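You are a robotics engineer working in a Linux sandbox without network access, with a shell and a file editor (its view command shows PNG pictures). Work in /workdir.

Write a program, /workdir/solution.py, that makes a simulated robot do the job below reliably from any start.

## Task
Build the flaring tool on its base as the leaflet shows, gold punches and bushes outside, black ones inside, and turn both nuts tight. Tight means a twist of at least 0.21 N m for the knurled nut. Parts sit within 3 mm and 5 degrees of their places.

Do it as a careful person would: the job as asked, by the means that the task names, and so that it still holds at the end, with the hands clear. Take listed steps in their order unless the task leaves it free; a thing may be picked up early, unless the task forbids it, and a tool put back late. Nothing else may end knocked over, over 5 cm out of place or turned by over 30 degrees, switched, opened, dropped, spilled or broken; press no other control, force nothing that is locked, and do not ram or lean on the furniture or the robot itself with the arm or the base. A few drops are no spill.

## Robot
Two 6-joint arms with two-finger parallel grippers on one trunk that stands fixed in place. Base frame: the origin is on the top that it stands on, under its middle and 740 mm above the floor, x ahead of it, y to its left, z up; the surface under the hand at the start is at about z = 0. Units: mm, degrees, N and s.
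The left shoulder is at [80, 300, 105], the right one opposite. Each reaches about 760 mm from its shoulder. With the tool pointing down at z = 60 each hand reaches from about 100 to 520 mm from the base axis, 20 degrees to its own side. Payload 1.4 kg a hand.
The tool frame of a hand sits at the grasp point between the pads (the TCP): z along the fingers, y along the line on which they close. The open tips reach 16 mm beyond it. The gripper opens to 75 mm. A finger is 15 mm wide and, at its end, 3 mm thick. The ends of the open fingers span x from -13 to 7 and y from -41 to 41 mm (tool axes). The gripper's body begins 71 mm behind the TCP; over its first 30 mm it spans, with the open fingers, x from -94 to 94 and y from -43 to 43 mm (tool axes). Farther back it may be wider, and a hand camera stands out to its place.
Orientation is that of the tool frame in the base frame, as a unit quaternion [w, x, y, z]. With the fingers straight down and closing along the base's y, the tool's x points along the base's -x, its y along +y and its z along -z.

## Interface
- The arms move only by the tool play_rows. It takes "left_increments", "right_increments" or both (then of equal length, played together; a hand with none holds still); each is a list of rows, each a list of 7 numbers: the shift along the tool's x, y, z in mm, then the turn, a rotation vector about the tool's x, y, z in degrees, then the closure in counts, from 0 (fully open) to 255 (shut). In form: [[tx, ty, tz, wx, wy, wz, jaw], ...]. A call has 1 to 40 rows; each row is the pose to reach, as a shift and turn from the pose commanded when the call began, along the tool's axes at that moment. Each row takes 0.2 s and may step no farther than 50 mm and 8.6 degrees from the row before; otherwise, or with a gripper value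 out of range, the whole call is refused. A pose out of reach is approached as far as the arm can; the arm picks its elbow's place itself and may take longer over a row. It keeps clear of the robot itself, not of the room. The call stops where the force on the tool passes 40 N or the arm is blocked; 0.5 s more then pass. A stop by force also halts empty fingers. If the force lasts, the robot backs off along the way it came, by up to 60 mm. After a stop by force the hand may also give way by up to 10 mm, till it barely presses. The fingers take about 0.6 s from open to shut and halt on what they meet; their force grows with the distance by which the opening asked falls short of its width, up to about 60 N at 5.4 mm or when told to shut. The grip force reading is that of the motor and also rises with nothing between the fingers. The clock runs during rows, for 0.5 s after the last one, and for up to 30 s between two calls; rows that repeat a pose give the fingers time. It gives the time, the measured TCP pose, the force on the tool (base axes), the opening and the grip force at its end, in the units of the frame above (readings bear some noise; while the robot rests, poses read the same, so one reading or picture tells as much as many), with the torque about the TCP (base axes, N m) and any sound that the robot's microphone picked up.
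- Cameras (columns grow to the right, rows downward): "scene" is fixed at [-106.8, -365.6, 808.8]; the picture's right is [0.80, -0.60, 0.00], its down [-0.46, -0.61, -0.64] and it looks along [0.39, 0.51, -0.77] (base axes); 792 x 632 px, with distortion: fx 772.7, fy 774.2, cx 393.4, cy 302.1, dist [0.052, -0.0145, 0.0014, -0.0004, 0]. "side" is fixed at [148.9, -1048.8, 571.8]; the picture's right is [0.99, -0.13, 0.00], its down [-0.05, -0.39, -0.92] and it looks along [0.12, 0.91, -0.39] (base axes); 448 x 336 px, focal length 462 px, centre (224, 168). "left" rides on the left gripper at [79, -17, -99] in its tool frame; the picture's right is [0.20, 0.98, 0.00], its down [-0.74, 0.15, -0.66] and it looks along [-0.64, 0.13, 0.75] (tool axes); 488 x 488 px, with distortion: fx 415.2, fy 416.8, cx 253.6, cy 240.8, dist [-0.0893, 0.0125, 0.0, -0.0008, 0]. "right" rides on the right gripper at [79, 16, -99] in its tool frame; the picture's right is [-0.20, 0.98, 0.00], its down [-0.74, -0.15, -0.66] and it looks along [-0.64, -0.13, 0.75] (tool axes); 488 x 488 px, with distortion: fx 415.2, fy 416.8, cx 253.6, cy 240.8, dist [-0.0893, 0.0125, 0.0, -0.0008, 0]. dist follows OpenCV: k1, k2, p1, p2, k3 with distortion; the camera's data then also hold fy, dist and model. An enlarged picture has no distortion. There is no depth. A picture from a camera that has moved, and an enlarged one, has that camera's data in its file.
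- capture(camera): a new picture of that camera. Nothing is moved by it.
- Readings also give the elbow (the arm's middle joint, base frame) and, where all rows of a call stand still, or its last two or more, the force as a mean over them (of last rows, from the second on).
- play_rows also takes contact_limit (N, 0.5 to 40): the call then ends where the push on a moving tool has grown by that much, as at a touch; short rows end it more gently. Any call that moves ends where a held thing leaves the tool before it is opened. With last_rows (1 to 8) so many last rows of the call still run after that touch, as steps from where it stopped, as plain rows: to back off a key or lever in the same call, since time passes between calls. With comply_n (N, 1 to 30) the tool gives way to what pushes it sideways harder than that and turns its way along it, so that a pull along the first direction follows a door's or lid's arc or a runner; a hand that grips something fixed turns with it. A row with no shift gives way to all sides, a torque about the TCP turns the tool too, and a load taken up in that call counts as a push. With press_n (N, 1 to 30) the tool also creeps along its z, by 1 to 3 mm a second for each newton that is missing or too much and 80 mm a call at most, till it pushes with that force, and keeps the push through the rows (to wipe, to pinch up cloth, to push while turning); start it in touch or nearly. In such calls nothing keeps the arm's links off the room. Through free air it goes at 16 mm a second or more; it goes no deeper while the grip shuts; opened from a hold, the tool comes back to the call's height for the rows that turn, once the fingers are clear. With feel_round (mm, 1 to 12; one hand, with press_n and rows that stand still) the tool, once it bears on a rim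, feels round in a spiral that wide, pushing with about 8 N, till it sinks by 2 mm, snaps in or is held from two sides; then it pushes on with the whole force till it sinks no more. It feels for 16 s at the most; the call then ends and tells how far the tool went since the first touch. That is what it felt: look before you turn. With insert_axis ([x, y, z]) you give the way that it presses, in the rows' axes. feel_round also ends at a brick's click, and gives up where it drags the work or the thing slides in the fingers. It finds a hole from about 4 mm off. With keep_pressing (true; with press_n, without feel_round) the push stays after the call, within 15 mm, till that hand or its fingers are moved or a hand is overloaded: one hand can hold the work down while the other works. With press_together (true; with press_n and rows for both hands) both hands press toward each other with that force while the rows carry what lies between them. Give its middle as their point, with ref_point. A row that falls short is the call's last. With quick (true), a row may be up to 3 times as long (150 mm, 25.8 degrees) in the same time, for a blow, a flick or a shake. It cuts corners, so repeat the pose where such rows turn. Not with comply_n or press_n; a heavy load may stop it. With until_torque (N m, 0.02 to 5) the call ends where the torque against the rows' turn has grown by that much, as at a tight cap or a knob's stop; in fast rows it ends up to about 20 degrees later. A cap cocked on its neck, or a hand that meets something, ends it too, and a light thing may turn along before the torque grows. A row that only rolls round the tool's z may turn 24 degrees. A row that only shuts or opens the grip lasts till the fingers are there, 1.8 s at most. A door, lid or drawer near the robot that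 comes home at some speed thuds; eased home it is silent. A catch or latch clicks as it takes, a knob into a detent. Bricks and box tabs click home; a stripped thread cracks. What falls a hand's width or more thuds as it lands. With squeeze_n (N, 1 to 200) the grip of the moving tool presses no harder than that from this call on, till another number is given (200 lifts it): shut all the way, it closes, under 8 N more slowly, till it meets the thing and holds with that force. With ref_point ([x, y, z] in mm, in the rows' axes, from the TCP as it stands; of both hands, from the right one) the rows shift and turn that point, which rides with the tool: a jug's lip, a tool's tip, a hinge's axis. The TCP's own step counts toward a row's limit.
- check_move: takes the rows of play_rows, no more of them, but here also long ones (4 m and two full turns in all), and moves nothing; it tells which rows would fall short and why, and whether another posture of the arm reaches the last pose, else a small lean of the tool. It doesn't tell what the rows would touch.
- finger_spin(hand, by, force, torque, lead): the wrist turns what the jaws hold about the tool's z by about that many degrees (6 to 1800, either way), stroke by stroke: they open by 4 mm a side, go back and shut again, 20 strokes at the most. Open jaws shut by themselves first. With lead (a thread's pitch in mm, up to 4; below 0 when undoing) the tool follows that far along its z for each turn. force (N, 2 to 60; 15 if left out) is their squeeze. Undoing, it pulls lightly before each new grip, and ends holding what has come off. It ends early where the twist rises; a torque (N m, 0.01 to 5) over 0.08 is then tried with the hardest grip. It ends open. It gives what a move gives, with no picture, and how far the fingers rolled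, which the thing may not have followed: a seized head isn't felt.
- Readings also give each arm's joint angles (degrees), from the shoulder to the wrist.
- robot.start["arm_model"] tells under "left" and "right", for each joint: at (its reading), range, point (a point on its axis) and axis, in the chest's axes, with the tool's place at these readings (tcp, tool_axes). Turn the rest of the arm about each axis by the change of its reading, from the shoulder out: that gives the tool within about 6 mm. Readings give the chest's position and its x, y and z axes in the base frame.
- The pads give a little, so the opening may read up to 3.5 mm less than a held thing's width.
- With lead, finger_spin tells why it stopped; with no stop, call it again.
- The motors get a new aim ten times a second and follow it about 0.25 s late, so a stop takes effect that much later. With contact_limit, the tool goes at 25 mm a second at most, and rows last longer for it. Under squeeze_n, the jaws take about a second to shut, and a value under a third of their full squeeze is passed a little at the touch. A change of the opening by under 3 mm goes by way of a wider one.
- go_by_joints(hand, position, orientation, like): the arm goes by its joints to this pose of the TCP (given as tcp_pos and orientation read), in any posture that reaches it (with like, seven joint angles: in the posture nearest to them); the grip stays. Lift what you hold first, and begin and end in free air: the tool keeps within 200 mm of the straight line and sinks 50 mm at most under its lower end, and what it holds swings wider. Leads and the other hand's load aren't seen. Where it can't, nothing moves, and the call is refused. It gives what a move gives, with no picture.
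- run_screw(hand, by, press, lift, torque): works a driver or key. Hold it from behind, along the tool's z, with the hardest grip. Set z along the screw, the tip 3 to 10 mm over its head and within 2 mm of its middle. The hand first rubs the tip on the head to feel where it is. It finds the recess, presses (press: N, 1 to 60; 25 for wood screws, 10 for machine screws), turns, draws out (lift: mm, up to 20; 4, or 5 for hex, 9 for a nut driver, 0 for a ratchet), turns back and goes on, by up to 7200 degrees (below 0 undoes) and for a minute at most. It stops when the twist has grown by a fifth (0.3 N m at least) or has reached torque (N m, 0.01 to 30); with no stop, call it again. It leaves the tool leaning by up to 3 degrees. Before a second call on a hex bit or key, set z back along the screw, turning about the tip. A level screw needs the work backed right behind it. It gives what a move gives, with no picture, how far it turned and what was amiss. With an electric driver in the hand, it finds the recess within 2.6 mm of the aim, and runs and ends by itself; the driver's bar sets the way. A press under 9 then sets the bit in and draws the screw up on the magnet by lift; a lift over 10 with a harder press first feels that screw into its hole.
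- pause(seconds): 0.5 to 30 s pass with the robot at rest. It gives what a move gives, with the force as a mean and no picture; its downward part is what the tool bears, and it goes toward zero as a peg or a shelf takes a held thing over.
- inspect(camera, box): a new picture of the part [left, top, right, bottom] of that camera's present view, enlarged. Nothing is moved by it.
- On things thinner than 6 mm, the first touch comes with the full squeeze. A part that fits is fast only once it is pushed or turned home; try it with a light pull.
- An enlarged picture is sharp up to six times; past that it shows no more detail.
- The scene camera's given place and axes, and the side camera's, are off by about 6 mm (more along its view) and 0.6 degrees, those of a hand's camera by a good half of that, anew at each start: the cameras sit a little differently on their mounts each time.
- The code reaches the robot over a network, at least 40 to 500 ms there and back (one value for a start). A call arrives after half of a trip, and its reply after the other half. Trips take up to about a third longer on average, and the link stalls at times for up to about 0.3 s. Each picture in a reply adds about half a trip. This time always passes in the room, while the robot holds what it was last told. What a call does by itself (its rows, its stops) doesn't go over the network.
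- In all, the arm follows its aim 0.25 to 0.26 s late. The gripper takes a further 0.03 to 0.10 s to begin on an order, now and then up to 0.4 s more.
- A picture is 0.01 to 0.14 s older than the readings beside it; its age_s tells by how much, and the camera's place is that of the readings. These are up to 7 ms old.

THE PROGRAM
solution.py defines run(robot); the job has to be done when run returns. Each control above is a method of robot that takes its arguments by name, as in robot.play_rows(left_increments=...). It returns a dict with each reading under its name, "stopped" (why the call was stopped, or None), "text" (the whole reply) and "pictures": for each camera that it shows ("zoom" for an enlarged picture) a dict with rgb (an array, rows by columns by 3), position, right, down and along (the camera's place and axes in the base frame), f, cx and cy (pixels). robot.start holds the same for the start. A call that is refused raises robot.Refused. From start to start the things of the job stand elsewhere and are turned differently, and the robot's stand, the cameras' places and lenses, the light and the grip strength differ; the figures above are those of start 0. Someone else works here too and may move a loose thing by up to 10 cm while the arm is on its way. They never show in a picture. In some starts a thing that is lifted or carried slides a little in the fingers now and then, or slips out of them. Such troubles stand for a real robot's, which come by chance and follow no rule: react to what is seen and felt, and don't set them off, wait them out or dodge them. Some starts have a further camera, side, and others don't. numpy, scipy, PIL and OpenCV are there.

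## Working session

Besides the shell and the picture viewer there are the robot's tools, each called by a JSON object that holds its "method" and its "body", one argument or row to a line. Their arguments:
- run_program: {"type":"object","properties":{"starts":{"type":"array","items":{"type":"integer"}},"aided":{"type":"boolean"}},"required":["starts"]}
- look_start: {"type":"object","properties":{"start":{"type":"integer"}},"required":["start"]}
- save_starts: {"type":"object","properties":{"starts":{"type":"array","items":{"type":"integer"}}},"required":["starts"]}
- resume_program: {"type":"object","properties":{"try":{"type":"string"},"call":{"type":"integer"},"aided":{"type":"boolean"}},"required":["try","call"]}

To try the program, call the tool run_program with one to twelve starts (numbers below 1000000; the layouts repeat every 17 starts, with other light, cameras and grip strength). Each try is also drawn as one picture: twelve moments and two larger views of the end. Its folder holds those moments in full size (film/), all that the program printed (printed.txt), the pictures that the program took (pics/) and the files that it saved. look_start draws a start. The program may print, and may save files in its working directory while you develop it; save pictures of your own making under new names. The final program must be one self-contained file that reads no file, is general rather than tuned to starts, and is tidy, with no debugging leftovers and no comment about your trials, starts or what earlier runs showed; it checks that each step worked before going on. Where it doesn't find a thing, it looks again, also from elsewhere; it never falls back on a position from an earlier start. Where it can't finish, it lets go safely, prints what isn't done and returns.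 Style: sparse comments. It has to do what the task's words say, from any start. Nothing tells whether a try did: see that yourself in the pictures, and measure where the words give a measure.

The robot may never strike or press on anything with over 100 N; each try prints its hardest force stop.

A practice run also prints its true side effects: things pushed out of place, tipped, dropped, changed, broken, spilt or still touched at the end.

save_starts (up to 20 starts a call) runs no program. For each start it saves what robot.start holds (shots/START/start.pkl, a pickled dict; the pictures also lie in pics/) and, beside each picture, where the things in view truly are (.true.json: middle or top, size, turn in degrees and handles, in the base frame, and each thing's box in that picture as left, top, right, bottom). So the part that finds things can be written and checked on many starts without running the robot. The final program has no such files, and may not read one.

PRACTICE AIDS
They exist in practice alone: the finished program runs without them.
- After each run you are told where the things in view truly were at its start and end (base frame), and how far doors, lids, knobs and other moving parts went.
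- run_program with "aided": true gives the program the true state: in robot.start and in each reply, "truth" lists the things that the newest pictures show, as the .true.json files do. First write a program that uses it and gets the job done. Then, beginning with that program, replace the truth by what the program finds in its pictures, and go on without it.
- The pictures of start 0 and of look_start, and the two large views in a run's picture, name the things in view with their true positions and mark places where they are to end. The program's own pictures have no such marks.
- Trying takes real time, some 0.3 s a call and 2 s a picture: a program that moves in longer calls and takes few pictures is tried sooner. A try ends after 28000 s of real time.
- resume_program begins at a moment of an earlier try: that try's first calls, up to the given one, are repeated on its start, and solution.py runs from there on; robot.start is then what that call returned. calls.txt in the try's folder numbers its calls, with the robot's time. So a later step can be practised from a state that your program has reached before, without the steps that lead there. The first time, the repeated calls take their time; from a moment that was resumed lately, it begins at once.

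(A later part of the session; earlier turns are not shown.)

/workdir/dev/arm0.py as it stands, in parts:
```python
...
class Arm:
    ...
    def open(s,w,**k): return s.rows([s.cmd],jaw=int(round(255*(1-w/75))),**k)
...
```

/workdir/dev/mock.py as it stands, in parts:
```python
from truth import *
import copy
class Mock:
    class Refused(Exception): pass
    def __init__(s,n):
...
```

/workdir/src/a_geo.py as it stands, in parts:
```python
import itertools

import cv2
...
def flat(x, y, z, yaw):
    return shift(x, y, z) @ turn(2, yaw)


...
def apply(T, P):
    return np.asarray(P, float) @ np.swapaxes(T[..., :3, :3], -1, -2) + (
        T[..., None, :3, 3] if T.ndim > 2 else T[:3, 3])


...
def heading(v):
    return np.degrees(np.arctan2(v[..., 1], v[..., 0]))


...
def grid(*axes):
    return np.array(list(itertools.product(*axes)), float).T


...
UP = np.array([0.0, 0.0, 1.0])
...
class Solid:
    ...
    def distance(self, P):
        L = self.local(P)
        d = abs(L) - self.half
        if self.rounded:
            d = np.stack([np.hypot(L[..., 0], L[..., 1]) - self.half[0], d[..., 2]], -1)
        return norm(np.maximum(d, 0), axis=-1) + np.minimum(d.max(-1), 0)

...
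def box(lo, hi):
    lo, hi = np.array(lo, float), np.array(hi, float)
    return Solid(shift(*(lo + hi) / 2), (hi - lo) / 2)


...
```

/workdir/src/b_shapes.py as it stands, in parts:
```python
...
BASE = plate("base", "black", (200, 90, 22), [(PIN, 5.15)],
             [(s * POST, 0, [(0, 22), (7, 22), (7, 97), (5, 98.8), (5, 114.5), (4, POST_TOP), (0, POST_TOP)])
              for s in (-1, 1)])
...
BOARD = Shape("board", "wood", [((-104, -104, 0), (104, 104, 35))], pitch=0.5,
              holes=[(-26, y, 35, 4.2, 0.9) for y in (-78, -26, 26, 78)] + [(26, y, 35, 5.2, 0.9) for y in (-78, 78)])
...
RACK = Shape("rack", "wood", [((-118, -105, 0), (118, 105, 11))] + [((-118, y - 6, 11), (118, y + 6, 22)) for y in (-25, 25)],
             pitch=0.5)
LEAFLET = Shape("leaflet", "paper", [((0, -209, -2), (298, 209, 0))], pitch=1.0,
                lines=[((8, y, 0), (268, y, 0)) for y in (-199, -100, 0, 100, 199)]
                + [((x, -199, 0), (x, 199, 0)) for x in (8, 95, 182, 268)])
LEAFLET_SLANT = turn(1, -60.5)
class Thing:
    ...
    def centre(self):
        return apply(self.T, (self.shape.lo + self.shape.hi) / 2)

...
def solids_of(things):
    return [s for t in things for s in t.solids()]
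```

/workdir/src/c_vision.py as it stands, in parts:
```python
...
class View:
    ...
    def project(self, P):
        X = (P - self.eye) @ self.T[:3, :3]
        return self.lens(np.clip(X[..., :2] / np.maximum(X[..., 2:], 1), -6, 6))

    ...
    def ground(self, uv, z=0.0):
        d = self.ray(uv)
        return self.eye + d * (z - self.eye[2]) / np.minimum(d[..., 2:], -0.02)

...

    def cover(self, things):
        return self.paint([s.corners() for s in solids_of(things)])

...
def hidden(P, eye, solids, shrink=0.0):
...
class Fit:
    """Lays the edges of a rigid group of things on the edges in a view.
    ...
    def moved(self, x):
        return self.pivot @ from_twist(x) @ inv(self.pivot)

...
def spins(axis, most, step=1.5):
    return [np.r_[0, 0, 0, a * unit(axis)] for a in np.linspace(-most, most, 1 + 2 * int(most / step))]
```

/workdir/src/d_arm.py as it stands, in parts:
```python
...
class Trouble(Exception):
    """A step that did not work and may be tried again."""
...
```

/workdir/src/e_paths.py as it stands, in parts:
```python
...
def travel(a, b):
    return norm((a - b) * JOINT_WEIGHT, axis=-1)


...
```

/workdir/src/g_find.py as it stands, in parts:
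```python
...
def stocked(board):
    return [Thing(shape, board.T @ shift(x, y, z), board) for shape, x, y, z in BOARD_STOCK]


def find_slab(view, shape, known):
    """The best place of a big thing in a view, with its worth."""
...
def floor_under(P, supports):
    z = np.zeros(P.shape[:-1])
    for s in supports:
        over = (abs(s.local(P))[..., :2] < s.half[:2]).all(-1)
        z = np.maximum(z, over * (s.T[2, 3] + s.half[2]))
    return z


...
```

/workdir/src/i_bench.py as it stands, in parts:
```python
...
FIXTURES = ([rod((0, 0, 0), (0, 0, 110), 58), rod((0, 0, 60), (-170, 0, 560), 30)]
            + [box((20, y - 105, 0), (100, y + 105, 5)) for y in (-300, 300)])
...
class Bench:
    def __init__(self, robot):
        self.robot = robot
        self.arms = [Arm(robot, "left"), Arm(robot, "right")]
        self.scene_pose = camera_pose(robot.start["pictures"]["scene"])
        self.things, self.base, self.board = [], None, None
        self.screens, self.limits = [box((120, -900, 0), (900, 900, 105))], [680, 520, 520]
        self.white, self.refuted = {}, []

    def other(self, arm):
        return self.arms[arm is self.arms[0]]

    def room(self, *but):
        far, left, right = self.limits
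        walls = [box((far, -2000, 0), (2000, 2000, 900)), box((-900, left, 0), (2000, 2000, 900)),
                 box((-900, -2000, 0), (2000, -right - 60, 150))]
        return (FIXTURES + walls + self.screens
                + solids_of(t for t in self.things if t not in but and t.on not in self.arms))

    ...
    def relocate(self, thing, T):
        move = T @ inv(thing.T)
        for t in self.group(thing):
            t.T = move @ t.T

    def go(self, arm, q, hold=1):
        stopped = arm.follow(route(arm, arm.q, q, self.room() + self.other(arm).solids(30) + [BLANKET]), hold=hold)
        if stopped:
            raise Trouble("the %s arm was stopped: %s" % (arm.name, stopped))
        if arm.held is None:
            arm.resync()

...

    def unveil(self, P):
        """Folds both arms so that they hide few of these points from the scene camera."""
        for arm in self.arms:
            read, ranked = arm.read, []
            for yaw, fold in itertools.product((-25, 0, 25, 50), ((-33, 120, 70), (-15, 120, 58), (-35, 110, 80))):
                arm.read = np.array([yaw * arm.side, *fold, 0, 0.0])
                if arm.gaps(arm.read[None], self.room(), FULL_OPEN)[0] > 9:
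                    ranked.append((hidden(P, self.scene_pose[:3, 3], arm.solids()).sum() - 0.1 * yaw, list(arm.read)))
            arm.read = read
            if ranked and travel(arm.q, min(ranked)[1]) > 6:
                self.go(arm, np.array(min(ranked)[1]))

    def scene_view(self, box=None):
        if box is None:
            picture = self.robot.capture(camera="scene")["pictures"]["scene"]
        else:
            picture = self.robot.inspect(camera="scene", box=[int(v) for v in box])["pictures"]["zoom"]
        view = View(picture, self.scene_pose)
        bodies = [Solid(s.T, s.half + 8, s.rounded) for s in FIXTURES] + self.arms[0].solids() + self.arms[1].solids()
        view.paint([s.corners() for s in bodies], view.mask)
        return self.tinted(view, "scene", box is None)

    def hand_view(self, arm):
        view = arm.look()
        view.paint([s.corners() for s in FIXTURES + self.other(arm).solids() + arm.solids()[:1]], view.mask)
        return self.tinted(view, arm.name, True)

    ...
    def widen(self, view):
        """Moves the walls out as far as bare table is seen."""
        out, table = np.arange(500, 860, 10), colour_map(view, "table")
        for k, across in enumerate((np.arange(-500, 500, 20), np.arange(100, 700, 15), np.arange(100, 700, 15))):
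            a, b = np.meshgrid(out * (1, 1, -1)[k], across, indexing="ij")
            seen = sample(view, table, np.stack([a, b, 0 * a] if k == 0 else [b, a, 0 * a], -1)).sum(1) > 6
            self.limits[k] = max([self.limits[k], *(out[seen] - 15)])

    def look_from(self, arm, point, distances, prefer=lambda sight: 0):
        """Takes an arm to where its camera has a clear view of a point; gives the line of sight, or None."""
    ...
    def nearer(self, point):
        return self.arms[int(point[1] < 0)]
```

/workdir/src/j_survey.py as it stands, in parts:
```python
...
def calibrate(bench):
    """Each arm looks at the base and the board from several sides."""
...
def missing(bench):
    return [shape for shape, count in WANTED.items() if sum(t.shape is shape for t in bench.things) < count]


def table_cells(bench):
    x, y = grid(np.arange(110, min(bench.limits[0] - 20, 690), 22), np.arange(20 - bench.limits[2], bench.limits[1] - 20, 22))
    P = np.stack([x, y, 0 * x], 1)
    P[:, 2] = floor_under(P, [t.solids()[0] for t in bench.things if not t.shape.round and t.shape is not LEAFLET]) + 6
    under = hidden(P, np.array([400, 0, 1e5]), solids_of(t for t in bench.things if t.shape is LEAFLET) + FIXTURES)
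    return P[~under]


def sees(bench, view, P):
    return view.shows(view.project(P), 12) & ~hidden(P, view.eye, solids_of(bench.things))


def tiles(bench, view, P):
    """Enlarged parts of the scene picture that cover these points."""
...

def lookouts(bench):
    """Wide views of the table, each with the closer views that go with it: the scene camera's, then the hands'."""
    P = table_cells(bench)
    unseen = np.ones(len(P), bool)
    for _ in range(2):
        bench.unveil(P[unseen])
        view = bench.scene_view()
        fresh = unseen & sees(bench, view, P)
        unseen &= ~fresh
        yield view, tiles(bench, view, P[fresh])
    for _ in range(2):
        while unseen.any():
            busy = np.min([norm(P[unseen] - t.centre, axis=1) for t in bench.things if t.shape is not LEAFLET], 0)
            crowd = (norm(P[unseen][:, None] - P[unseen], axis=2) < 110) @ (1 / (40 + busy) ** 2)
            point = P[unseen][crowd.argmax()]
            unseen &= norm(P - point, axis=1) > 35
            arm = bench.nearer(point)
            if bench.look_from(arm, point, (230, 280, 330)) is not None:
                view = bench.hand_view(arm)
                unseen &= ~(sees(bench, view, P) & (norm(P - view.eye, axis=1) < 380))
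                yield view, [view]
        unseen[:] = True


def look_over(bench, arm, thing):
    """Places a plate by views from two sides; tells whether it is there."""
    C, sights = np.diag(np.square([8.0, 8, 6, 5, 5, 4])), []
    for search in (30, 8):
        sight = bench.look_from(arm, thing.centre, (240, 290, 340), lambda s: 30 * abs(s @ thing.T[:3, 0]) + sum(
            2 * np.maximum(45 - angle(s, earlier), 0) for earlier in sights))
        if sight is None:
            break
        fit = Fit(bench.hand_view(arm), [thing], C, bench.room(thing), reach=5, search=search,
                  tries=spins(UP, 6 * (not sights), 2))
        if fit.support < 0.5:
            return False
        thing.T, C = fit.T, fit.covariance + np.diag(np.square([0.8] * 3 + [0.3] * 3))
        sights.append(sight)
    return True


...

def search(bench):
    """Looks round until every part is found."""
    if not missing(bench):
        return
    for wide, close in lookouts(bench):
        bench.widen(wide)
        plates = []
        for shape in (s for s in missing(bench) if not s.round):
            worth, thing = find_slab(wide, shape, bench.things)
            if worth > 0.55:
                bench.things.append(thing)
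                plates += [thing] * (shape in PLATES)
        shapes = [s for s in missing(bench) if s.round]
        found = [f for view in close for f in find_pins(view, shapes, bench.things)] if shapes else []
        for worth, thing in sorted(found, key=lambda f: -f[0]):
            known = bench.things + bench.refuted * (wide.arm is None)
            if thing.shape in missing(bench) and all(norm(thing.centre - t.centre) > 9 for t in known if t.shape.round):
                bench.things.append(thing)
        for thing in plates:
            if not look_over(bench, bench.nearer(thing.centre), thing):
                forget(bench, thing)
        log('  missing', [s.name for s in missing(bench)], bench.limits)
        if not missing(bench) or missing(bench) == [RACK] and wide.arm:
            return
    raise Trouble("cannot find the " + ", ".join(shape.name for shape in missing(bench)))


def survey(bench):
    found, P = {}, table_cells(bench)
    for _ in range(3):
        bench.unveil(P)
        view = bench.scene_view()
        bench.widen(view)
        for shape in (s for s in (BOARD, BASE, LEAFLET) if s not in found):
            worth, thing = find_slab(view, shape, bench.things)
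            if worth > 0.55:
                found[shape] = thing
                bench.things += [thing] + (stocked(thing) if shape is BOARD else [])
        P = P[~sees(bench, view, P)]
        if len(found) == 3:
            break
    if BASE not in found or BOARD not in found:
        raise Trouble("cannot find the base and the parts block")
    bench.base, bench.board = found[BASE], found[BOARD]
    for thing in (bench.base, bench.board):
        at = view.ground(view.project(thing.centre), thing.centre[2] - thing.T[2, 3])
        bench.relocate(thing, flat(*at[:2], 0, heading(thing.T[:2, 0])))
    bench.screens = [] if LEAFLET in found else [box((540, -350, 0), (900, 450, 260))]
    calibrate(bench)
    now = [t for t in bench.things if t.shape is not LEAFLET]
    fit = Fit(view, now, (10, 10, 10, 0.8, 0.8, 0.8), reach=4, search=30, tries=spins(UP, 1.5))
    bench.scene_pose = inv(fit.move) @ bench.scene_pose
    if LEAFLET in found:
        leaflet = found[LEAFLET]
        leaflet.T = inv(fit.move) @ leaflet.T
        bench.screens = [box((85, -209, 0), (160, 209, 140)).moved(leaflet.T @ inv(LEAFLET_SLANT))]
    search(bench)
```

View /tmp/m.jpg

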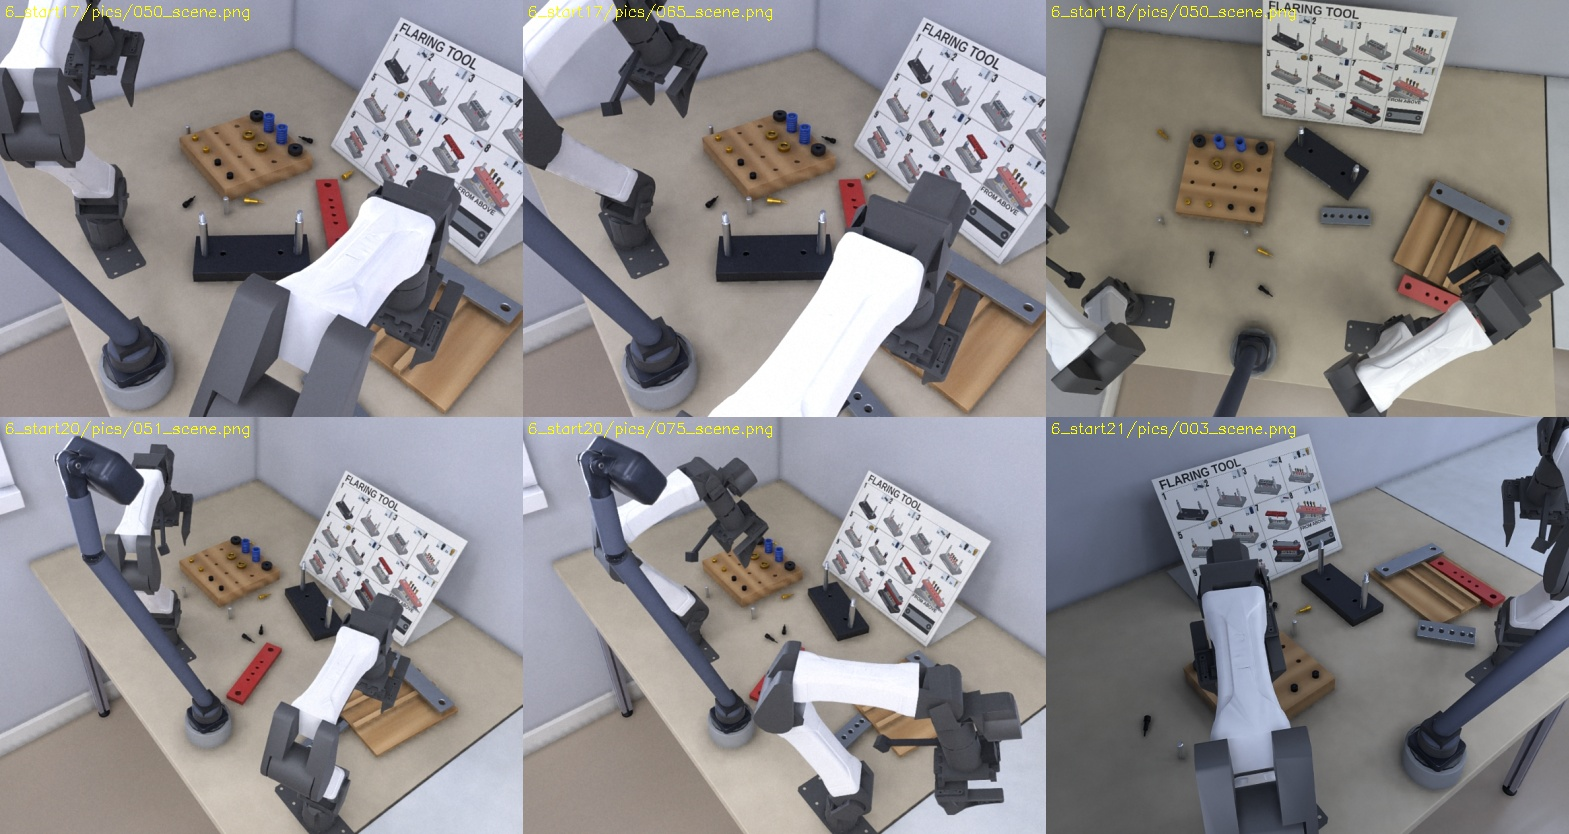

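```bash
cd /workdir; grep -E ' pin ' runs/026_start17/log.txt | cut -c1-110 | head -30; python - <<'E'
p='src/j_survey.py'; s=open(p).read()
a=s.index('def table_cells'); b=s.index('def sees')
s=s[:a]+'''def table_cells(bench):
    x, y = grid(*(np.arange(lo + 60, hi - 30, 22) for lo, hi in TABLE))
    P = np.stack([x, y, 0 * x], 1)
    P[:, 2] = floor_under(P, [t.solids()[0] for t in bench.things if not t.shape.round and t.shape is not LEAFLET]) + 6
    return P


'''+s[b:]
a=s.index('def lookouts'); b=s.index('def look_over')
s=s[:a]+'''def overview(bench):
    """The scene camera's picture with the arms left out, and enlarged parts of it."""
    P, whole, close = table_cells(bench), None, []
    for _ in range(5):
        bench.unveil(P[bench.on_table(P)])
        view = bench.scene_view()
        seen = sees(bench, view, P)
        whole = view.filled(whole) if whole else view
        bench.widen(whole)
        seen &= bench.on_table(P)
        close += tiles(bench, view, P[seen])
        uv = view.project(P)
        P = P[~seen & ((uv > 12) & (uv < view.size - 13)).all(1) & ~hidden(P, view.eye, solids_of(bench.things) + FIXTURES)]
        if bench.on_table(P).sum() < 15 or seen.sum() < 10:
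            break
    return whole, close


def lookouts(bench, whole, close):
    """Wide views of the table, each with the closer views that go with it: the scene camera's, then the hands'."""
    yield whole, close
    P = table_cells(bench)
    P = P[bench.on_table(P)]
    unseen = ~np.any([sees(bench, view, P) for view in close], 0)
    for _ in range(2):
        while unseen.any():
            busy = np.min([norm(P[unseen] - t.centre, axis=1) for t in bench.things if t.shape is not LEAFLET], 0)
            crowd = (norm(P[unseen][:, None] - P[unseen], axis=2) < 110) @ (1 / (40 + busy) ** 2)
            point = P[unseen][crowd.argmax()]
            unseen &= norm(P - point, axis=1) > 35
            arm = bench.nearer(point)
            if bench.look_from(arm, point, (230, 280, 330)) is not None:
                view = bench.hand_view(arm)
                unseen &= ~(sees(bench, view, P) & (norm(P - view.eye, axis=1) < 380))
                yield view, [view]
        unseen[:] = True


'''+s[b:]
s=s.replace('''        if sight is None:
            break
''','''        if sight is None:
            return bool(sights)
''')
s=s.replace('''def search(bench):
    """Looks round until every part is found."""
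    if not missing(bench):
        return
    for wide, close in lookouts(bench):
''','''def search(bench, views=None):
    """Looks round until every part is found."""
    for wide, close in lookouts(bench, *(views or overview(bench))):
''')
s=s.replace('''            if worth > 0.55:
                bench.things.append(thing)
                plates''','''            if worth > 0.55 and bench.on_table(thing.centre):
                bench.things.append(thing)
                plates''')
s=s.replace('''            if thing.shape in missing(bench) and all(norm(thing.centre - t.centre) > 9 for t in known if t.shape.round):
''','''            fresh = all(norm(thing.centre - t.centre) > 9 for t in known if t.shape.round)
            if fresh and thing.shape in missing(bench) and bench.on_table(thing.centre):
''')
s=s.replace("missing(bench) == [RACK] and wide.arm:","missing(bench) == [RACK]:")
a=s.index('def survey')
s=s[:a]+'''def survey(bench):
    whole, close = overview(bench)
    found = {}
    for shape in (BOARD, BASE, LEAFLET):
        worth, thing = find_slab(whole, shape, bench.things)
        if worth > 0.55:
            found[shape] = thing
            bench.things += [thing] + (stocked(thing) if shape is BOARD else [])
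    if BASE not in found or BOARD not in found:
        raise Trouble("cannot find the base and the parts block")
    bench.base, bench.board, bench.leaflet = found[BASE], found[BOARD], found.get(LEAFLET)
    for thing in (bench.base, bench.board):
        at = whole.ground(whole.project(thing.centre), thing.centre[2] - thing.T[2, 3])
        bench.relocate(thing, flat(*at[:2], 0, heading(thing.T[:2, 0])))
    bench.screens = [] if bench.leaflet else [box((540, -350, 0), (900, 450, 260))]
    calibrate(bench)
    now = [t for t in bench.things if t.shape is not LEAFLET]
    fit = Fit(whole, now, (10, 10, 10, 0.8, 0.8, 0.8), reach=4, search=30, tries=spins(UP, 1.5))
    for view in [whole] + close:
        view.T = bench.scene_pose = inv(fit.move) @ fit.view_pose
    if bench.leaflet:
        bench.leaflet.T = inv(fit.move) @ bench.leaflet.T
        bench.screens = [box((85, -209, 0), (160, 209, 140)).moved(bench.leaflet.T @ inv(LEAFLET_SLANT))]
    search(bench, (whole, close))
'''
s=s.replace('''    for view in [whole] + close:
        view.T = bench.scene_pose = inv(fit.move) @ fit.view_pose
''','''    bench.scene_pose = inv(fit.move) @ bench.scene_pose
    for view in [whole] + close:
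        view.T = bench.scene_pose
''')
open(p,'w').write(s)
p='src/i_bench.py'; s=open(p).read()
s=s.replace("self.things, self.base, self.board = [], None, None","self.things, self.base, self.board, self.leaflet = [], None, None, None")
s=s.replace("(900, 900, 105))","(900, 900, 112))")
a=s.index('    def unveil'); b=s.index('    def scene_view')
s=s[:a]+'''    def unveil(self, P):
        """Folds both arms so that they hide few of these points from the scene camera."""
        for arm in self.arms:
            read, ranked, solids = arm.read, [], self.room() + self.other(arm).solids(40)
            for yaw, fold in itertools.product(range(-60, 91, 15), ((-33, 120, 70), (-15, 120, 58), (-35, 110, 80))):
                arm.read = np.array([yaw * arm.side, *fold, 0, 0.0])
                if arm.gaps(arm.read[None], solids, FULL_OPEN)[0] > 10:
                    veiled = hidden(P, self.scene_pose[:3, 3], arm.solids()).sum()
                    ranked.append((veiled + 0.03 * travel(arm.read, arm.rest), list(arm.read)))
            arm.read = read
            if ranked and travel(arm.q, min(ranked)[1]) > 6:
                self.go(arm, np.array(min(ranked)[1]))

    def on_table(self, P):
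        """Which points are where a part could be."""
        far, left, right = np.array(self.limits) - 15
        ok = (P[..., 0] < far) & (P[..., 1] < left) & (P[..., 1] > -right)
        for s in FIXTURES:
            ok &= s.distance(P * (1, 1, 0)) > 5
        if self.leaflet:
            x, y, _ = apply(LEAFLET_SLANT @ inv(self.leaflet.T), P).T
            ok &= (x < 10) | (abs(y) > 220)
        return ok

'''+s[b:]
open(p,'w').write(s)
p='src/c_vision.py'; s=open(p).read()
s=s.replace('''    def cover(self, things):''','''    def filled(self, other):
        """This view with its masked parts taken from another view of the same camera."""
        out, gaps = copy.copy(self), self.mask[..., None] > 0
        out.rgb, out.tone = np.where(gaps, other.rgb, self.rgb), np.where(gaps, other.tone, self.tone)
        out.mask = self.mask & other.mask
        return out

    def cover(self, things):''')
open(p,'w').write(s)
p='src/a_geo.py'; s=open(p).read()
s=s.replace("import itertools\n","import copy\nimport itertools\n")
open(p,'w').write(s)
E
cat > /tmp/t.py <<'E'
import sys,builtins,time; sys.path[:0]=['/workdir/dev','/workdir/src']
from mock import *
builtins.log=lambda *a:0
from k_skills import *
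for n in (0,1,4):
    b=Bench(Mock(n)); t=time.time()
    u=b.unveil
    def unveil(P): u(P); print('  ',len(P),[a.q[:2].round() for a in b.arms])
    b.unveil=unveil
    w,c=overview(b); print(n,len(c),b.limits,w.mask.mean(),time.time()-t)
E
python /tmp/t.py
```

```text
  67   90       pin black punch [243.4 308.3   5. ] 1.3 tilt 83 -149
  68   90       pin gold punch [349.8 239.3   5. ] 1.23 tilt 85 143
  68   90       pin dowel [288.  241.3  20. ] 1.37 tilt 0 -127
  68   90       pin dowel [225.4  61.2  12.9] 0.92 tilt 115 -177
  71   90       pin black punch [561.6 361.2   5.1] 1.32 tilt 83 -76
  72   90       pin gold punch [563.1 207.    5. ] 1.32 tilt 83 -164
  72   90       pin gold punch [349.8 239.7   4.9] 1.27 tilt 82 146
  77   90       pin black punch [243.4 308.4   5. ] 1.31 tilt 83 -149
  81   90       pin black punch [561.7 361.2   5.1] 1.31 tilt 83 -77
  82   90       pin dowel [225.1  61.   12.9] 0.85 tilt 115 -176
  83   90       pin gold punch [563.  206.9   5. ] 1.32 tilt 83 -164
  83   90       pin gold punch [349.7 239.6   4.9] 1.29 tilt 82 146
  84   90       pin dowel [288.  241.3  20. ] 1.33 tilt 0 -105
  84   90       pin dowel [224.8  57.1  19.2] 0.8 tilt 34 -42
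  86   90       pin black punch [243.4 308.4   5. ] 1.28 tilt 83 -149
   1175 [array([ 30., -35.]), array([ 15., -33.])]
   309 [array([ 60., -35.]), array([-75., -33.])]
   114 [array([-15., -33.]), array([ 45., -33.])]
   90 [array([ 75., -35.]), array([-45., -33.])]
0 22 [np.int64(775), np.int64(795), 520] 0.22289149405446873 1.4024913311004639
   1175 [array([ 45., -35.]), array([-90., -33.])]
   130 [array([ 45., -35.]), array([ -0., -33.])]
   60 [array([ 45., -35.]), array([ 60., -35.])]
   49 [array([ 45., -35.]), array([-30., -33.])]
1 17 [np.int64(755), np.int64(525), np.int64(635)] 0.130521992072625 1.098719596862793
   1175 [array([ 45., -35.]), array([-75., -33.])]
   29 [array([ 45., -35.]), array([ 45., -33.])]
   17 [array([ 45., -35.]), array([-45., -35.])]
4 16 [np.int64(755), 520, 520] 0.20556234816519628 0.7847347259521484
```

{"method": "run_program", "body": {
  "starts": [17,20,21,23,24,25,26,27,28,29]
}}

```text
start 17: the program did not end by itself; ended at 109 s after 68 calls; force stops 0; side effects: none; picture: runs/027_start17/film.png
truly, at the start (base frame, mm): tool base middle [255.0, 111.0, 58.0], turned 150.0 degrees; die plate middle [218.0, -187.0, 7.0], turned -87.0 degrees; punch plate middle [448.0, 133.0, 7.0], turned -119.0 degrees; backing plate middle [509.0, -121.0, 26.0], turned -77.0 degrees; gold die bush middle [317.0, 458.0, 34.0], turned -90.0 degrees; gold punch middle [554.0, 218.0, 5.0], turned -71.0 degrees; black die bush middle [317.0, 354.0, 34.0], turned -90.0 degrees; black punch middle [231.0, 313.0, 5.0], turned -57.0 degrees; black die bush middle [317.0, 302.0, 34.0], turned -90.0 degrees; black punch middle [549.0, 372.0, 5.0], turned 14.0 degrees; gold die bush middle [317.0, 406.0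, 34.0], turned -90.0 degrees; gold punch middle [339.0, 246.0, 5.0], turned -134.0 degrees; dowel pin middle [277.0, 246.0, 20.0], turned -29.0 degrees; brass collar middle [421.0, 406.0, 40.0], turned -90.0 degrees; die spring middle [473.0, 406.0, 54.0], turned -90.0 degrees; dowel pin middle [324.0, 510.0, 20.0], turned 60.0 degrees
truly, at the end (base frame, mm): tool base middle [255.0, 111.0, 58.0], turned 150.0 degrees; die plate middle [218.0, -187.0, 7.0], turned -87.0 degrees; punch plate middle [448.0, 133.0, 7.0], turned -119.0 degrees; backing plate middle [509.0, -121.0, 26.0], turned -77.0 degrees; gold die bush middle [317.0, 458.0, 34.0], turned -90.0 degrees; gold punch middle [554.0, 218.0, 5.0], turned -71.0 degrees; black die bush middle [317.0, 354.0, 34.0], turned -90.0 degrees; black punch middle [231.0, 313.0, 5.0], turned -57.0 degrees; black die bush middle [317.0, 302.0, 34.0], turned -90.0 degrees; black punch middle [549.0, 372.0, 5.0], turned 14.0 degrees; gold die bush middle [317.0, 406.0, 34.0], turned -90.0 degrees; gold punch middle [339.0, 246.0, 5.0], turned -134.0 degrees; dowel pin middle [277.0, 246.0, 20.0], turned -29.0 degrees; brass collar middle [421.0, 406.0, 40.0], turned -90.0 degrees; die spring middle [473.0, 406.0, 54.0], turned -90.0 degrees; brass collar middle [421.0, 354.0, 40.0], turned -90.0 degrees

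start 20: the program ran to its end; ended at 293 s after 134 calls; force stops 0; side effects: none; picture: runs/027_start20/film.png
truly, at the start (base frame, mm): tool base middle [436.0, 155.0, 58.0], turned 75.0 degrees; die plate middle [190.0, -168.0, 7.0], turned -171.0 degrees; punch plate middle [178.0, 71.0, 7.0], turned 25.0 degrees; backing plate middle [459.0, -186.0, 26.0], turned -95.0 degrees; gold die bush middle [267.0, 508.0, 34.0], turned -90.0 degrees; gold punch middle [370.0, 288.0, 5.0], turned -93.0 degrees; black die bush middle [267.0, 404.0, 34.0], turned -90.0 degrees; black punch middle [282.0, 187.0, 5.0], turned -38.0 degrees; black die bush middle [267.0, 352.0, 34.0], turned -90.0 degrees; black punch middle [233.0, 175.0, 5.0], turned -166.0 degrees; gold die bush middle [267.0, 456.0, 34.0], turned -90.0 degrees; gold punch middle [484.0, 525.0, 5.0], turned -152.0 degrees; dowel pin middle [188.0, 420.0, 20.0], turned -2.0 degrees; brass collar middle [371.0, 456.0, 40.0], turned -90.0 degrees; die spring middle [423.0, 456.0, 54.0], turned -90.0 degrees; dowel pin middle [241.0, 271.0, 20.0], turned 165.0 degrees
truly, at the end (base frame, mm): tool base middle [436.0, 155.0, 58.0], turned 75.0 degrees; die plate middle [190.0, -168.0, 7.0], turned -171.0 degrees; punch plate middle [178.0, 71.0, 7.0], turned 25.0 degrees; backing plate middle [459.0, -186.0, 26.0], turned -95.0 degrees; gold die bush middle [267.0, 508.0, 34.0], turned -90.0 degrees; gold punch middle [370.0, 288.0, 5.0], turned -93.0 degrees; black die bush middle [267.0, 404.0, 34.0], turned -90.0 degrees; black punch middle [282.0, 187.0, 5.0], turned -38.0 degrees; black die bush middle [267.0, 352.0, 34.0], turned -90.0 degrees; black punch middle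 [233.0, 175.0, 5.0], turned -166.0 degrees; gold die bush middle [267.0, 456.0, 34.0], turned -90.0 degrees; gold punch middle [484.0, 525.0, 5.0], turned -152.0 degrees; dowel pin middle [188.0, 420.0, 20.0], turned -2.0 degrees; brass collar middle [371.0, 456.0, 40.0], turned -90.0 degrees; die spring middle [423.0, 456.0, 54.0], turned -90.0 degrees; dowel pin middle [241.0, 271.0, 20.0], turned 165.0 degrees

start 21: the program ran to its end; ended at 27 s after 35 calls; force stops 0; side effects: none; picture: runs/027_start21/film.png
truly, at the start (base frame, mm): tool base middle [433.0, -166.0, 58.0], turned -2.0 degrees; die plate middle [189.0, -256.0, 13.0], turned -140.0 degrees; punch plate middle [278.0, -426.0, 19.0], turned 178.0 degrees; backing plate middle [414.0, -377.0, 26.0], turned -94.0 degrees; gold die bush middle [240.0, 212.0, 34.0], turned -88.0 degrees; gold punch middle [484.0, 43.0, 5.0], turned -179.0 degrees; black die bush middle [245.0, 108.0, 34.0], turned -88.0 degrees; black punch middle [486.0, -9.0, 5.0], turned 40.0 degrees; black die bush middle [247.0, 56.0, 34.0], turned -88.0 degrees; black punch middle [360.0, 355.0, 5.0], turned 56.0 degrees; gold die bush middle [243.0, 160.0, 34.0], turned -88.0 degrees; gold punch middle [444.0, -61.0, 5.0], turned -14.0 degrees; dowel pin middle [264.0, 330.0, 20.0], turned -19.0 degrees; brass collar middle [346.0, 164.0, 40.0], turned -88.0 degrees; die spring middle [398.0, 166.0, 54.0], turned -88.0 degrees; dowel pin middle [394.0, -2.0, 20.0], turned -59.0 degrees
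truly, at the end (base frame, mm): tool base middle [433.0, -166.0, 58.0], turned -2.0 degrees; die plate middle [189.0, -256.0, 13.0], turned -140.0 degrees; punch plate middle [278.0, -426.0, 19.0], turned 178.0 degrees; backing plate middle [414.0, -377.0, 26.0], turned -94.0 degrees; gold die bush middle [240.0, 212.0, 34.0], turned -88.0 degrees; gold punch middle [484.0, 43.0, 5.0], turned -179.0 degrees; black die bush middle [245.0, 108.0, 34.0], turned -88.0 degrees; black punch middle [486.0, -9.0, 5.0], turned 40.0 degrees; black die bush middle [247.0, 56.0, 34.0], turned -88.0 degrees; black punch middle [360.0, 355.0, 5.0], turned 56.0 degrees; gold die bush middle [243.0, 160.0, 34.0], turned -88.0 degrees; gold punch middle [444.0, -61.0, 5.0], turned -14.0 degrees; dowel pin middle [264.0, 330.0, 20.0], turned -19.0 degrees; brass collar middle [346.0, 164.0, 40.0], turned -88.0 degrees; die spring middle [398.0, 166.0, 54.0], turned -88.0 degrees; dowel pin middle [394.0, -2.0, 20.0], turned -59.0 degrees
FAIL cannot find the base and the parts block

start 23: the program did not end by itself; ended at 122 s after 69 calls; force stops 0; side effects: none; picture: runs/027_start23/film.png
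truly, at the start (base frame, mm): tool base middle [314.0, 98.0, 58.0], turned -102.0 degrees; die plate middle [247.0, -341.0, 15.0], turned 138.0 degrees; punch plate middle [378.0, -262.0, 29.0], turned -78.0 degrees; backing plate middle [462.0, -245.0, 26.0], turned -78.0 degrees; gold die bush middle [267.0, 408.0, 34.0], turned -90.0 degrees; gold punch middle [267.0, -106.0, 5.0], turned 79.0 degrees; black die bush middle [267.0, 304.0, 34.0], turned -90.0 degrees; black punch middle [468.0, 190.0, 5.0], turned -59.0 degrees; black die bush middle [267.0, 252.0, 34.0], turned -90.0 degrees; black punch middle [172.0, 102.0, 5.0], turned -6.0 degrees; gold die bush middle [267.0, 356.0, 34.0], turned -90.0 degrees; gold punch middle [440.0, 55.0, 5.0], turned 62.0 degrees; dowel pin middle [459.0, 468.0, 20.0], turned -150.0 degrees; brass collar middle [371.0, 356.0, 40.0], turned -90.0 degrees; die spring middle [423.0, 356.0, 54.0], turned -90.0 degrees; dowel pin middle [195.0, 256.0, 20.0], turned 136.0 degrees
truly, at the end (base frame, mm): tool base middle [314.0, 98.0, 58.0], turned -102.0 degrees; die plate middle [247.0, -341.0, 15.0], turned 138.0 degrees; punch plate middle [378.0, -262.0, 29.0], turned -78.0 degrees; backing plate middle [462.0, -245.0, 26.0], turned -78.0 degrees; gold die bush middle [267.0, 408.0, 34.0], turned -90.0 degrees; gold punch middle [267.0, -106.0, 5.0], turned 79.0 degrees; black die bush middle [267.0, 304.0, 34.0], turned -90.0 degrees; black punch middle [468.0, 190.0, 5.0], turned -59.0 degrees; black die bush middle [267.0, 252.0, 34.0], turned -90.0 degrees; black punch middle [172.0, 102.0, 5.0], turned -6.0 degrees; gold die bush middle [267.0, 356.0, 34.0], turned -90.0 degrees; gold punch middle [440.0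, 55.0, 5.0], turned 62.0 degrees; dowel pin middle [459.0, 468.0, 20.0], turned -150.0 degrees; brass collar middle [371.0, 356.0, 40.0], turned -90.0 degrees; die spring middle [423.0, 356.0, 54.0], turned -90.0 degrees; dowel pin middle [195.0, 256.0, 20.0], turned 136.0 degrees

start 24: the program ran to its end; ended at 150 s after 72 calls; force stops 0; side effects: none; picture: runs/027_start24/film.png
truly, at the start (base frame, mm): tool base middle [457.0, 64.0, 58.0], turned 100.0 degrees; die plate middle [275.0, -226.0, 13.0], turned -108.0 degrees; punch plate middle [430.0, -221.0, 29.0], turned -90.0 degrees; backing plate middle [516.0, -220.0, 26.0], turned -90.0 degrees; gold die bush middle [317.0, 458.0, 34.0], turned -90.0 degrees; gold punch middle [351.0, 148.0, 5.0], turned -88.0 degrees; black die bush middle [317.0, 354.0, 34.0], turned -90.0 degrees; black punch middle [482.0, 239.0, 5.0], turned 134.0 degrees; black die bush middle [317.0, 302.0, 34.0], turned -90.0 degrees; black punch middle [300.0, 191.0, 5.0], turned 176.0 degrees; gold die bush middle [317.0, 406.0, 34.0], turned -90.0 degrees; gold punch middle [124.0, 378.0, 5.0], turned -77.0 degrees; dowel pin middle [393.0, 499.0, 20.0], turned -114.0 degrees; brass collar middle [421.0, 406.0, 40.0], turned -90.0 degrees; die spring middle [473.0, 406.0, 54.0], turned -90.0 degrees; dowel pin middle [264.0, 510.0, 20.0], turned -141.0 degrees
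truly, at the end (base frame, mm): tool base middle [457.0, 64.0, 58.0], turned 100.0 degrees; die plate middle [275.0, -226.0, 13.0], turned -108.0 degrees; punch plate middle [430.0, -221.0, 29.0], turned -90.0 degrees; backing plate middle [516.0, -220.0, 26.0], turned -90.0 degrees; gold die bush middle [317.0, 458.0, 34.0], turned -90.0 degrees; gold punch middle [351.0, 148.0, 5.0], turned -88.0 degrees; black die bush middle [317.0, 354.0, 34.0], turned -90.0 degrees; black punch middle [482.0, 239.0, 5.0], turned 134.0 degrees; black die bush middle [317.0, 302.0, 34.0], turned -90.0 degrees; black punch middle [300.0, 191.0, 5.0], turned 176.0 degrees; gold die bush middle [317.0, 406.0, 34.0], turned -90.0 degrees; gold punch middle [124.0, 378.0, 5.0], turned -77.0 degrees; dowel pin middle [393.0, 499.0, 20.0], turned -114.0 degrees; brass collar middle [421.0, 406.0, 40.0], turned -90.0 degrees; die spring middle [473.0, 406.0, 54.0], turned -90.0 degrees; dowel pin middle [264.0, 510.0, 20.0], turned -141.0 degrees

start 25: the program ran to its end; ended at 158 s after 66 calls; force stops 0; side effects: none; picture: runs/027_start25/film.png
truly, at the start (base frame, mm): tool base middle [481.0, -73.0, 58.0], turned -75.0 degrees; die plate middle [217.0, -171.0, 7.0], turned -153.0 degrees; punch plate middle [375.0, -392.0, 29.0], turned -88.0 degrees; backing plate middle [461.0, -389.0, 26.0], turned -88.0 degrees; gold die bush middle [332.0, 244.0, 34.0], turned -86.0 degrees; gold punch middle [352.0, -232.0, 5.0], turned 153.0 degrees; black die bush middle [339.0, 140.0, 34.0], turned -86.0 degrees; black punch middle [392.0, 347.0, 5.0], turned -145.0 degrees; black die bush middle [342.0, 88.0, 34.0], turned -86.0 degrees; black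 punch middle [640.0, 213.0, 5.0], turned -157.0 degrees; gold die bush middle [335.0, 192.0, 34.0], turned -86.0 degrees; gold punch middle [245.0, 321.0, 5.0], turned 74.0 degrees; dowel pin middle [427.0, 306.0, 20.0], turned 3.0 degrees; brass collar middle [439.0, 199.0, 40.0], turned -86.0 degrees; die spring middle [491.0, 202.0, 54.0], turned -86.0 degrees; dowel pin middle [260.0, 43.0, 20.0], turned 7.0 degrees
truly, at the end (base frame, mm): tool base middle [481.0, -73.0, 58.0], turned -75.0 degrees; die plate middle [217.0, -171.0, 7.0], turned -153.0 degrees; punch plate middle [375.0, -392.0, 29.0], turned -88.0 degrees; backing plate middle [461.0, -389.0, 26.0], turned -88.0 degrees; gold die bush middle [332.0, 244.0, 34.0], turned -86.0 degrees; gold punch middle [352.0, -232.0, 5.0], turned 153.0 degrees; black die bush middle [339.0, 140.0, 34.0], turned -86.0 degrees; black punch middle [392.0, 347.0, 5.0], turned -145.0 degrees; black die bush middle [342.0, 88.0, 34.0], turned -86.0 degrees; black punch middle [640.0, 213.0, 5.0], turned -157.0 degrees; gold die bush middle [335.0, 192.0, 34.0], turned -86.0 degrees; gold punch middle [245.0, 321.0, 5.0], turned 74.0 degrees; dowel pin middle [427.0, 306.0, 20.0], turned 3.0 degrees; brass collar middle [439.0, 199.0, 40.0], turned -86.0 degrees; die spring middle [491.0, 202.0, 54.0], turned -86.0 degrees; dowel pin middle [260.0, 43.0, 20.0], turned 7.0 degrees

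start 26: the program did not end by itself; ended at 109 s after 69 calls; force stops 0; side effects: none; picture: runs/027_start26/film.png
truly, at the start (base frame, mm): tool base middle [387.0, 209.0, 58.0], turned -87.0 degrees; die plate middle [240.0, 70.0, 7.0], turned -97.0 degrees; punch plate middle [230.0, -228.0, 16.0], turned 134.0 degrees; backing plate middle [458.0, -185.0, 26.0], turned -90.0 degrees; gold die bush middle [267.0, 508.0, 34.0], turned -90.0 degrees; gold punch middle [380.0, 606.0, 5.0], turned 34.0 degrees; black die bush middle [267.0, 404.0, 34.0], turned -90.0 degrees; black punch middle [263.0, 321.0, 25.0], turned 47.0 degrees; black die bush middle [267.0, 352.0, 34.0], turned -90.0 degrees; black punch middle [279.0, 265.0, 5.0], turned 118.0 degrees; gold die bush middle [267.0, 456.0, 34.0], turned -90.0 degrees; gold punch middle [204.0, 305.0, 5.0], turned -44.0 degrees; dowel pin middle [301.0, 548.0, 20.0], turned -93.0 degrees; brass collar middle [371.0, 456.0, 40.0], turned -90.0 degrees; die spring middle [423.0, 456.0, 54.0], turned -90.0 degrees; dowel pin middle [497.0, 274.0, 20.0], turned -27.0 degrees
truly, at the end (base frame, mm): tool base middle [387.0, 209.0, 58.0], turned -87.0 degrees; die plate middle [240.0, 70.0, 7.0], turned -97.0 degrees; punch plate middle [230.0, -228.0, 16.0], turned 134.0 degrees; backing plate middle [458.0, -185.0, 26.0], turned -90.0 degrees; gold die bush middle [267.0, 508.0, 34.0], turned -90.0 degrees; gold punch middle [380.0, 606.0, 5.0], turned 34.0 degrees; black die bush middle [267.0, 404.0, 34.0], turned -90.0 degrees; black punch middle [263.0, 321.0, 25.0], turned 47.0 degrees; black die bush middle [267.0, 352.0, 34.0], turned -90.0 degrees; black punch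 middle [279.0, 265.0, 5.0], turned 118.0 degrees; gold die bush middle [267.0, 456.0, 34.0], turned -90.0 degrees; gold punch middle [204.0, 305.0, 5.0], turned -44.0 degrees; dowel pin middle [301.0, 548.0, 20.0], turned -93.0 degrees; brass collar middle [371.0, 456.0, 40.0], turned -90.0 degrees; die spring middle [423.0, 456.0, 54.0], turned -90.0 degrees; dowel pin middle [497.0, 274.0, 20.0], turned -27.0 degrees

start 27: the program ran to its end; ended at 150 s after 68 calls; force stops 0; side effects: none; picture: runs/027_start27/film.png
truly, at the start (base frame, mm): tool base middle [361.0, 112.0, 58.0], turned 50.0 degrees; die plate middle [229.0, -188.0, 7.0], turned -96.0 degrees; punch plate middle [368.0, -138.0, 13.0], turned -163.0 degrees; backing plate middle [567.0, -245.0, 26.0], turned -83.0 degrees; gold die bush middle [317.0, 458.0, 34.0], turned -90.0 degrees; gold punch middle [503.0, 171.0, 5.0], turned -64.0 degrees; black die bush middle [317.0, 354.0, 34.0], turned -90.0 degrees; black punch middle [251.0, 287.0, 5.0], turned -124.0 degrees; black die bush middle [317.0, 302.0, 34.0], turned -90.0 degrees; black punch middle [531.0, 441.0, 5.0], turned -147.0 degrees; gold die bush middle [317.0, 406.0, 34.0], turned -90.0 degrees; gold punch middle [337.0, 230.0, 5.0], turned -100.0 degrees; dowel pin middle [259.0, 462.0, 20.0], turned 118.0 degrees; brass collar middle [421.0, 406.0, 40.0], turned -90.0 degrees; die spring middle [473.0, 406.0, 54.0], turned -90.0 degrees; dowel pin middle [211.0, 178.0, 20.0], turned 74.0 degrees
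truly, at the end (base frame, mm): tool base middle [361.0, 112.0, 58.0], turned 50.0 degrees; die plate middle [229.0, -188.0, 7.0], turned -96.0 degrees; punch plate middle [368.0, -138.0, 13.0], turned -163.0 degrees; backing plate middle [567.0, -245.0, 26.0], turned -83.0 degrees; gold die bush middle [317.0, 458.0, 34.0], turned -90.0 degrees; gold punch middle [503.0, 171.0, 5.0], turned -64.0 degrees; black die bush middle [317.0, 354.0, 34.0], turned -90.0 degrees; black punch middle [251.0, 287.0, 5.0], turned -124.0 degrees; black die bush middle [317.0, 302.0, 34.0], turned -90.0 degrees; black punch middle [531.0, 441.0, 5.0], turned -147.0 degrees; gold die bush middle [317.0, 406.0, 34.0], turned -90.0 degrees; gold punch middle [337.0, 230.0, 5.0], turned -100.0 degrees; dowel pin middle [259.0, 462.0, 20.0], turned 118.0 degrees; brass collar middle [421.0, 406.0, 40.0], turned -90.0 degrees; die spring middle [473.0, 406.0, 54.0], turned -90.0 degrees; dowel pin middle [211.0, 178.0, 20.0], turned 74.0 degrees

start 28: the program ran to its end; ended at 148 s after 58 calls; force stops 0; side effects: none; picture: runs/027_start28/film.png
truly, at the start (base frame, mm): tool base middle [484.0, -95.0, 58.0], turned -73.0 degrees; die plate middle [342.0, -208.0, 7.0], turned 131.0 degrees; punch plate middle [205.0, -334.0, 7.0], turned 84.0 degrees; backing plate middle [469.0, -377.0, 26.0], turned -92.0 degrees; gold die bush middle [305.0, 289.0, 34.0], turned -96.0 degrees; gold punch middle [541.0, 91.0, 5.0], turned -176.0 degrees; black die bush middle [295.0, 185.0, 34.0], turned -96.0 degrees; black punch middle [486.0, 49.0, 5.0], turned -94.0 degrees; black die bush middle [289.0, 134.0, 34.0], turned -96.0 degrees; black punch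 middle [243.0, 7.0, 5.0], turned 100.0 degrees; gold die bush middle [300.0, 237.0, 34.0], turned -96.0 degrees; gold punch middle [202.0, 204.0, 5.0], turned -85.0 degrees; dowel pin middle [502.0, 343.0, 20.0], turned -25.0 degrees; brass collar middle [403.0, 227.0, 40.0], turned -96.0 degrees; die spring middle [455.0, 222.0, 54.0], turned -96.0 degrees; dowel pin middle [203.0, 126.0, 20.0], turned -112.0 degrees
truly, at the end (base frame, mm): tool base middle [484.0, -95.0, 58.0], turned -73.0 degrees; die plate middle [342.0, -208.0, 7.0], turned 131.0 degrees; punch plate middle [205.0, -334.0, 7.0], turned 84.0 degrees; backing plate middle [469.0, -377.0, 26.0], turned -92.0 degrees; gold die bush middle [305.0, 289.0, 34.0], turned -96.0 degrees; gold punch middle [541.0, 91.0, 5.0], turned -176.0 degrees; black die bush middle [295.0, 185.0, 34.0], turned -96.0 degrees; black punch middle [486.0, 49.0, 5.0], turned -94.0 degrees; black die bush middle [289.0, 134.0, 34.0], turned -96.0 degrees; black punch middle [243.0, 7.0, 5.0], turned 100.0 degrees; gold die bush middle [300.0, 237.0, 34.0], turned -96.0 degrees; gold punch middle [202.0, 204.0, 5.0], turned -85.0 degrees; dowel pin middle [502.0, 343.0, 20.0], turned -25.0 degrees; brass collar middle [403.0, 227.0, 40.0], turned -96.0 degrees; die spring middle [455.0, 222.0, 54.0], turned -96.0 degrees; dowel pin middle [203.0, 126.0, 20.0], turned -112.0 degrees

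start 29: the program ran to its end; ended at 163 s after 73 calls; force stops 0; side effects: none; picture: runs/027_start29/film.png
truly, at the start (base frame, mm): tool base middle [467.0, -40.0, 58.0], turned -77.0 degrees; die plate middle [201.0, -268.0, 7.0], turned -83.0 degrees; punch plate middle [395.0, -330.0, 29.0], turned -110.0 degrees; backing plate middle [475.0, -360.0, 26.0], turned -110.0 degrees; gold die bush middle [303.0, 332.0, 34.0], turned -93.0 degrees; gold punch middle [597.0, 264.0, 5.0], turned 61.0 degrees; black die bush middle [298.0, 228.0, 34.0], turned -93.0 degrees; black punch middle [202.0, 152.0, 5.0], turned 118.0 degrees; black die bush middle [295.0, 176.0, 34.0], turned -93.0 degrees; black punch middle [537.0, 177.0, 5.0], turned 128.0 degrees; gold die bush middle [300.0, 280.0, 34.0], turned -93.0 degrees; gold punch middle [391.0, 385.0, 5.0], turned 94.0 degrees; dowel pin middle [302.0, 407.0, 20.0], turned 135.0 degrees; brass collar middle [404.0, 275.0, 40.0], turned -93.0 degrees; die spring middle [456.0, 272.0, 54.0], turned -93.0 degrees; dowel pin middle [342.0, -118.0, 20.0], turned 161.0 degrees
truly, at the end (base frame, mm): tool base middle [467.0, -40.0, 58.0], turned -77.0 degrees; die plate middle [201.0, -268.0, 7.0], turned -83.0 degrees; punch plate middle [395.0, -330.0, 29.0], turned -110.0 degrees; backing plate middle [475.0, -360.0, 26.0], turned -110.0 degrees; gold die bush middle [303.0, 332.0, 34.0], turned -93.0 degrees; gold punch middle [597.0, 264.0, 5.0], turned 61.0 degrees; black die bush middle [298.0, 228.0, 34.0], turned -93.0 degrees; black punch middle [202.0, 152.0, 5.0], turned 118.0 degrees; black die bush middle [295.0, 176.0, 34.0], turned -93.0 degrees; black punch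 middle [537.0, 177.0, 5.0], turned 128.0 degrees; gold die bush middle [300.0, 280.0, 34.0], turned -93.0 degrees; gold punch middle [391.0, 385.0, 5.0], turned 94.0 degrees; dowel pin middle [302.0, 407.0, 20.0], turned 135.0 degrees; brass collar middle [404.0, 275.0, 40.0], turned -93.0 degrees; die spring middle [456.0, 272.0, 54.0], turned -93.0 degrees; dowel pin middle [342.0, -118.0, 20.0], turned 161.0 degrees
```

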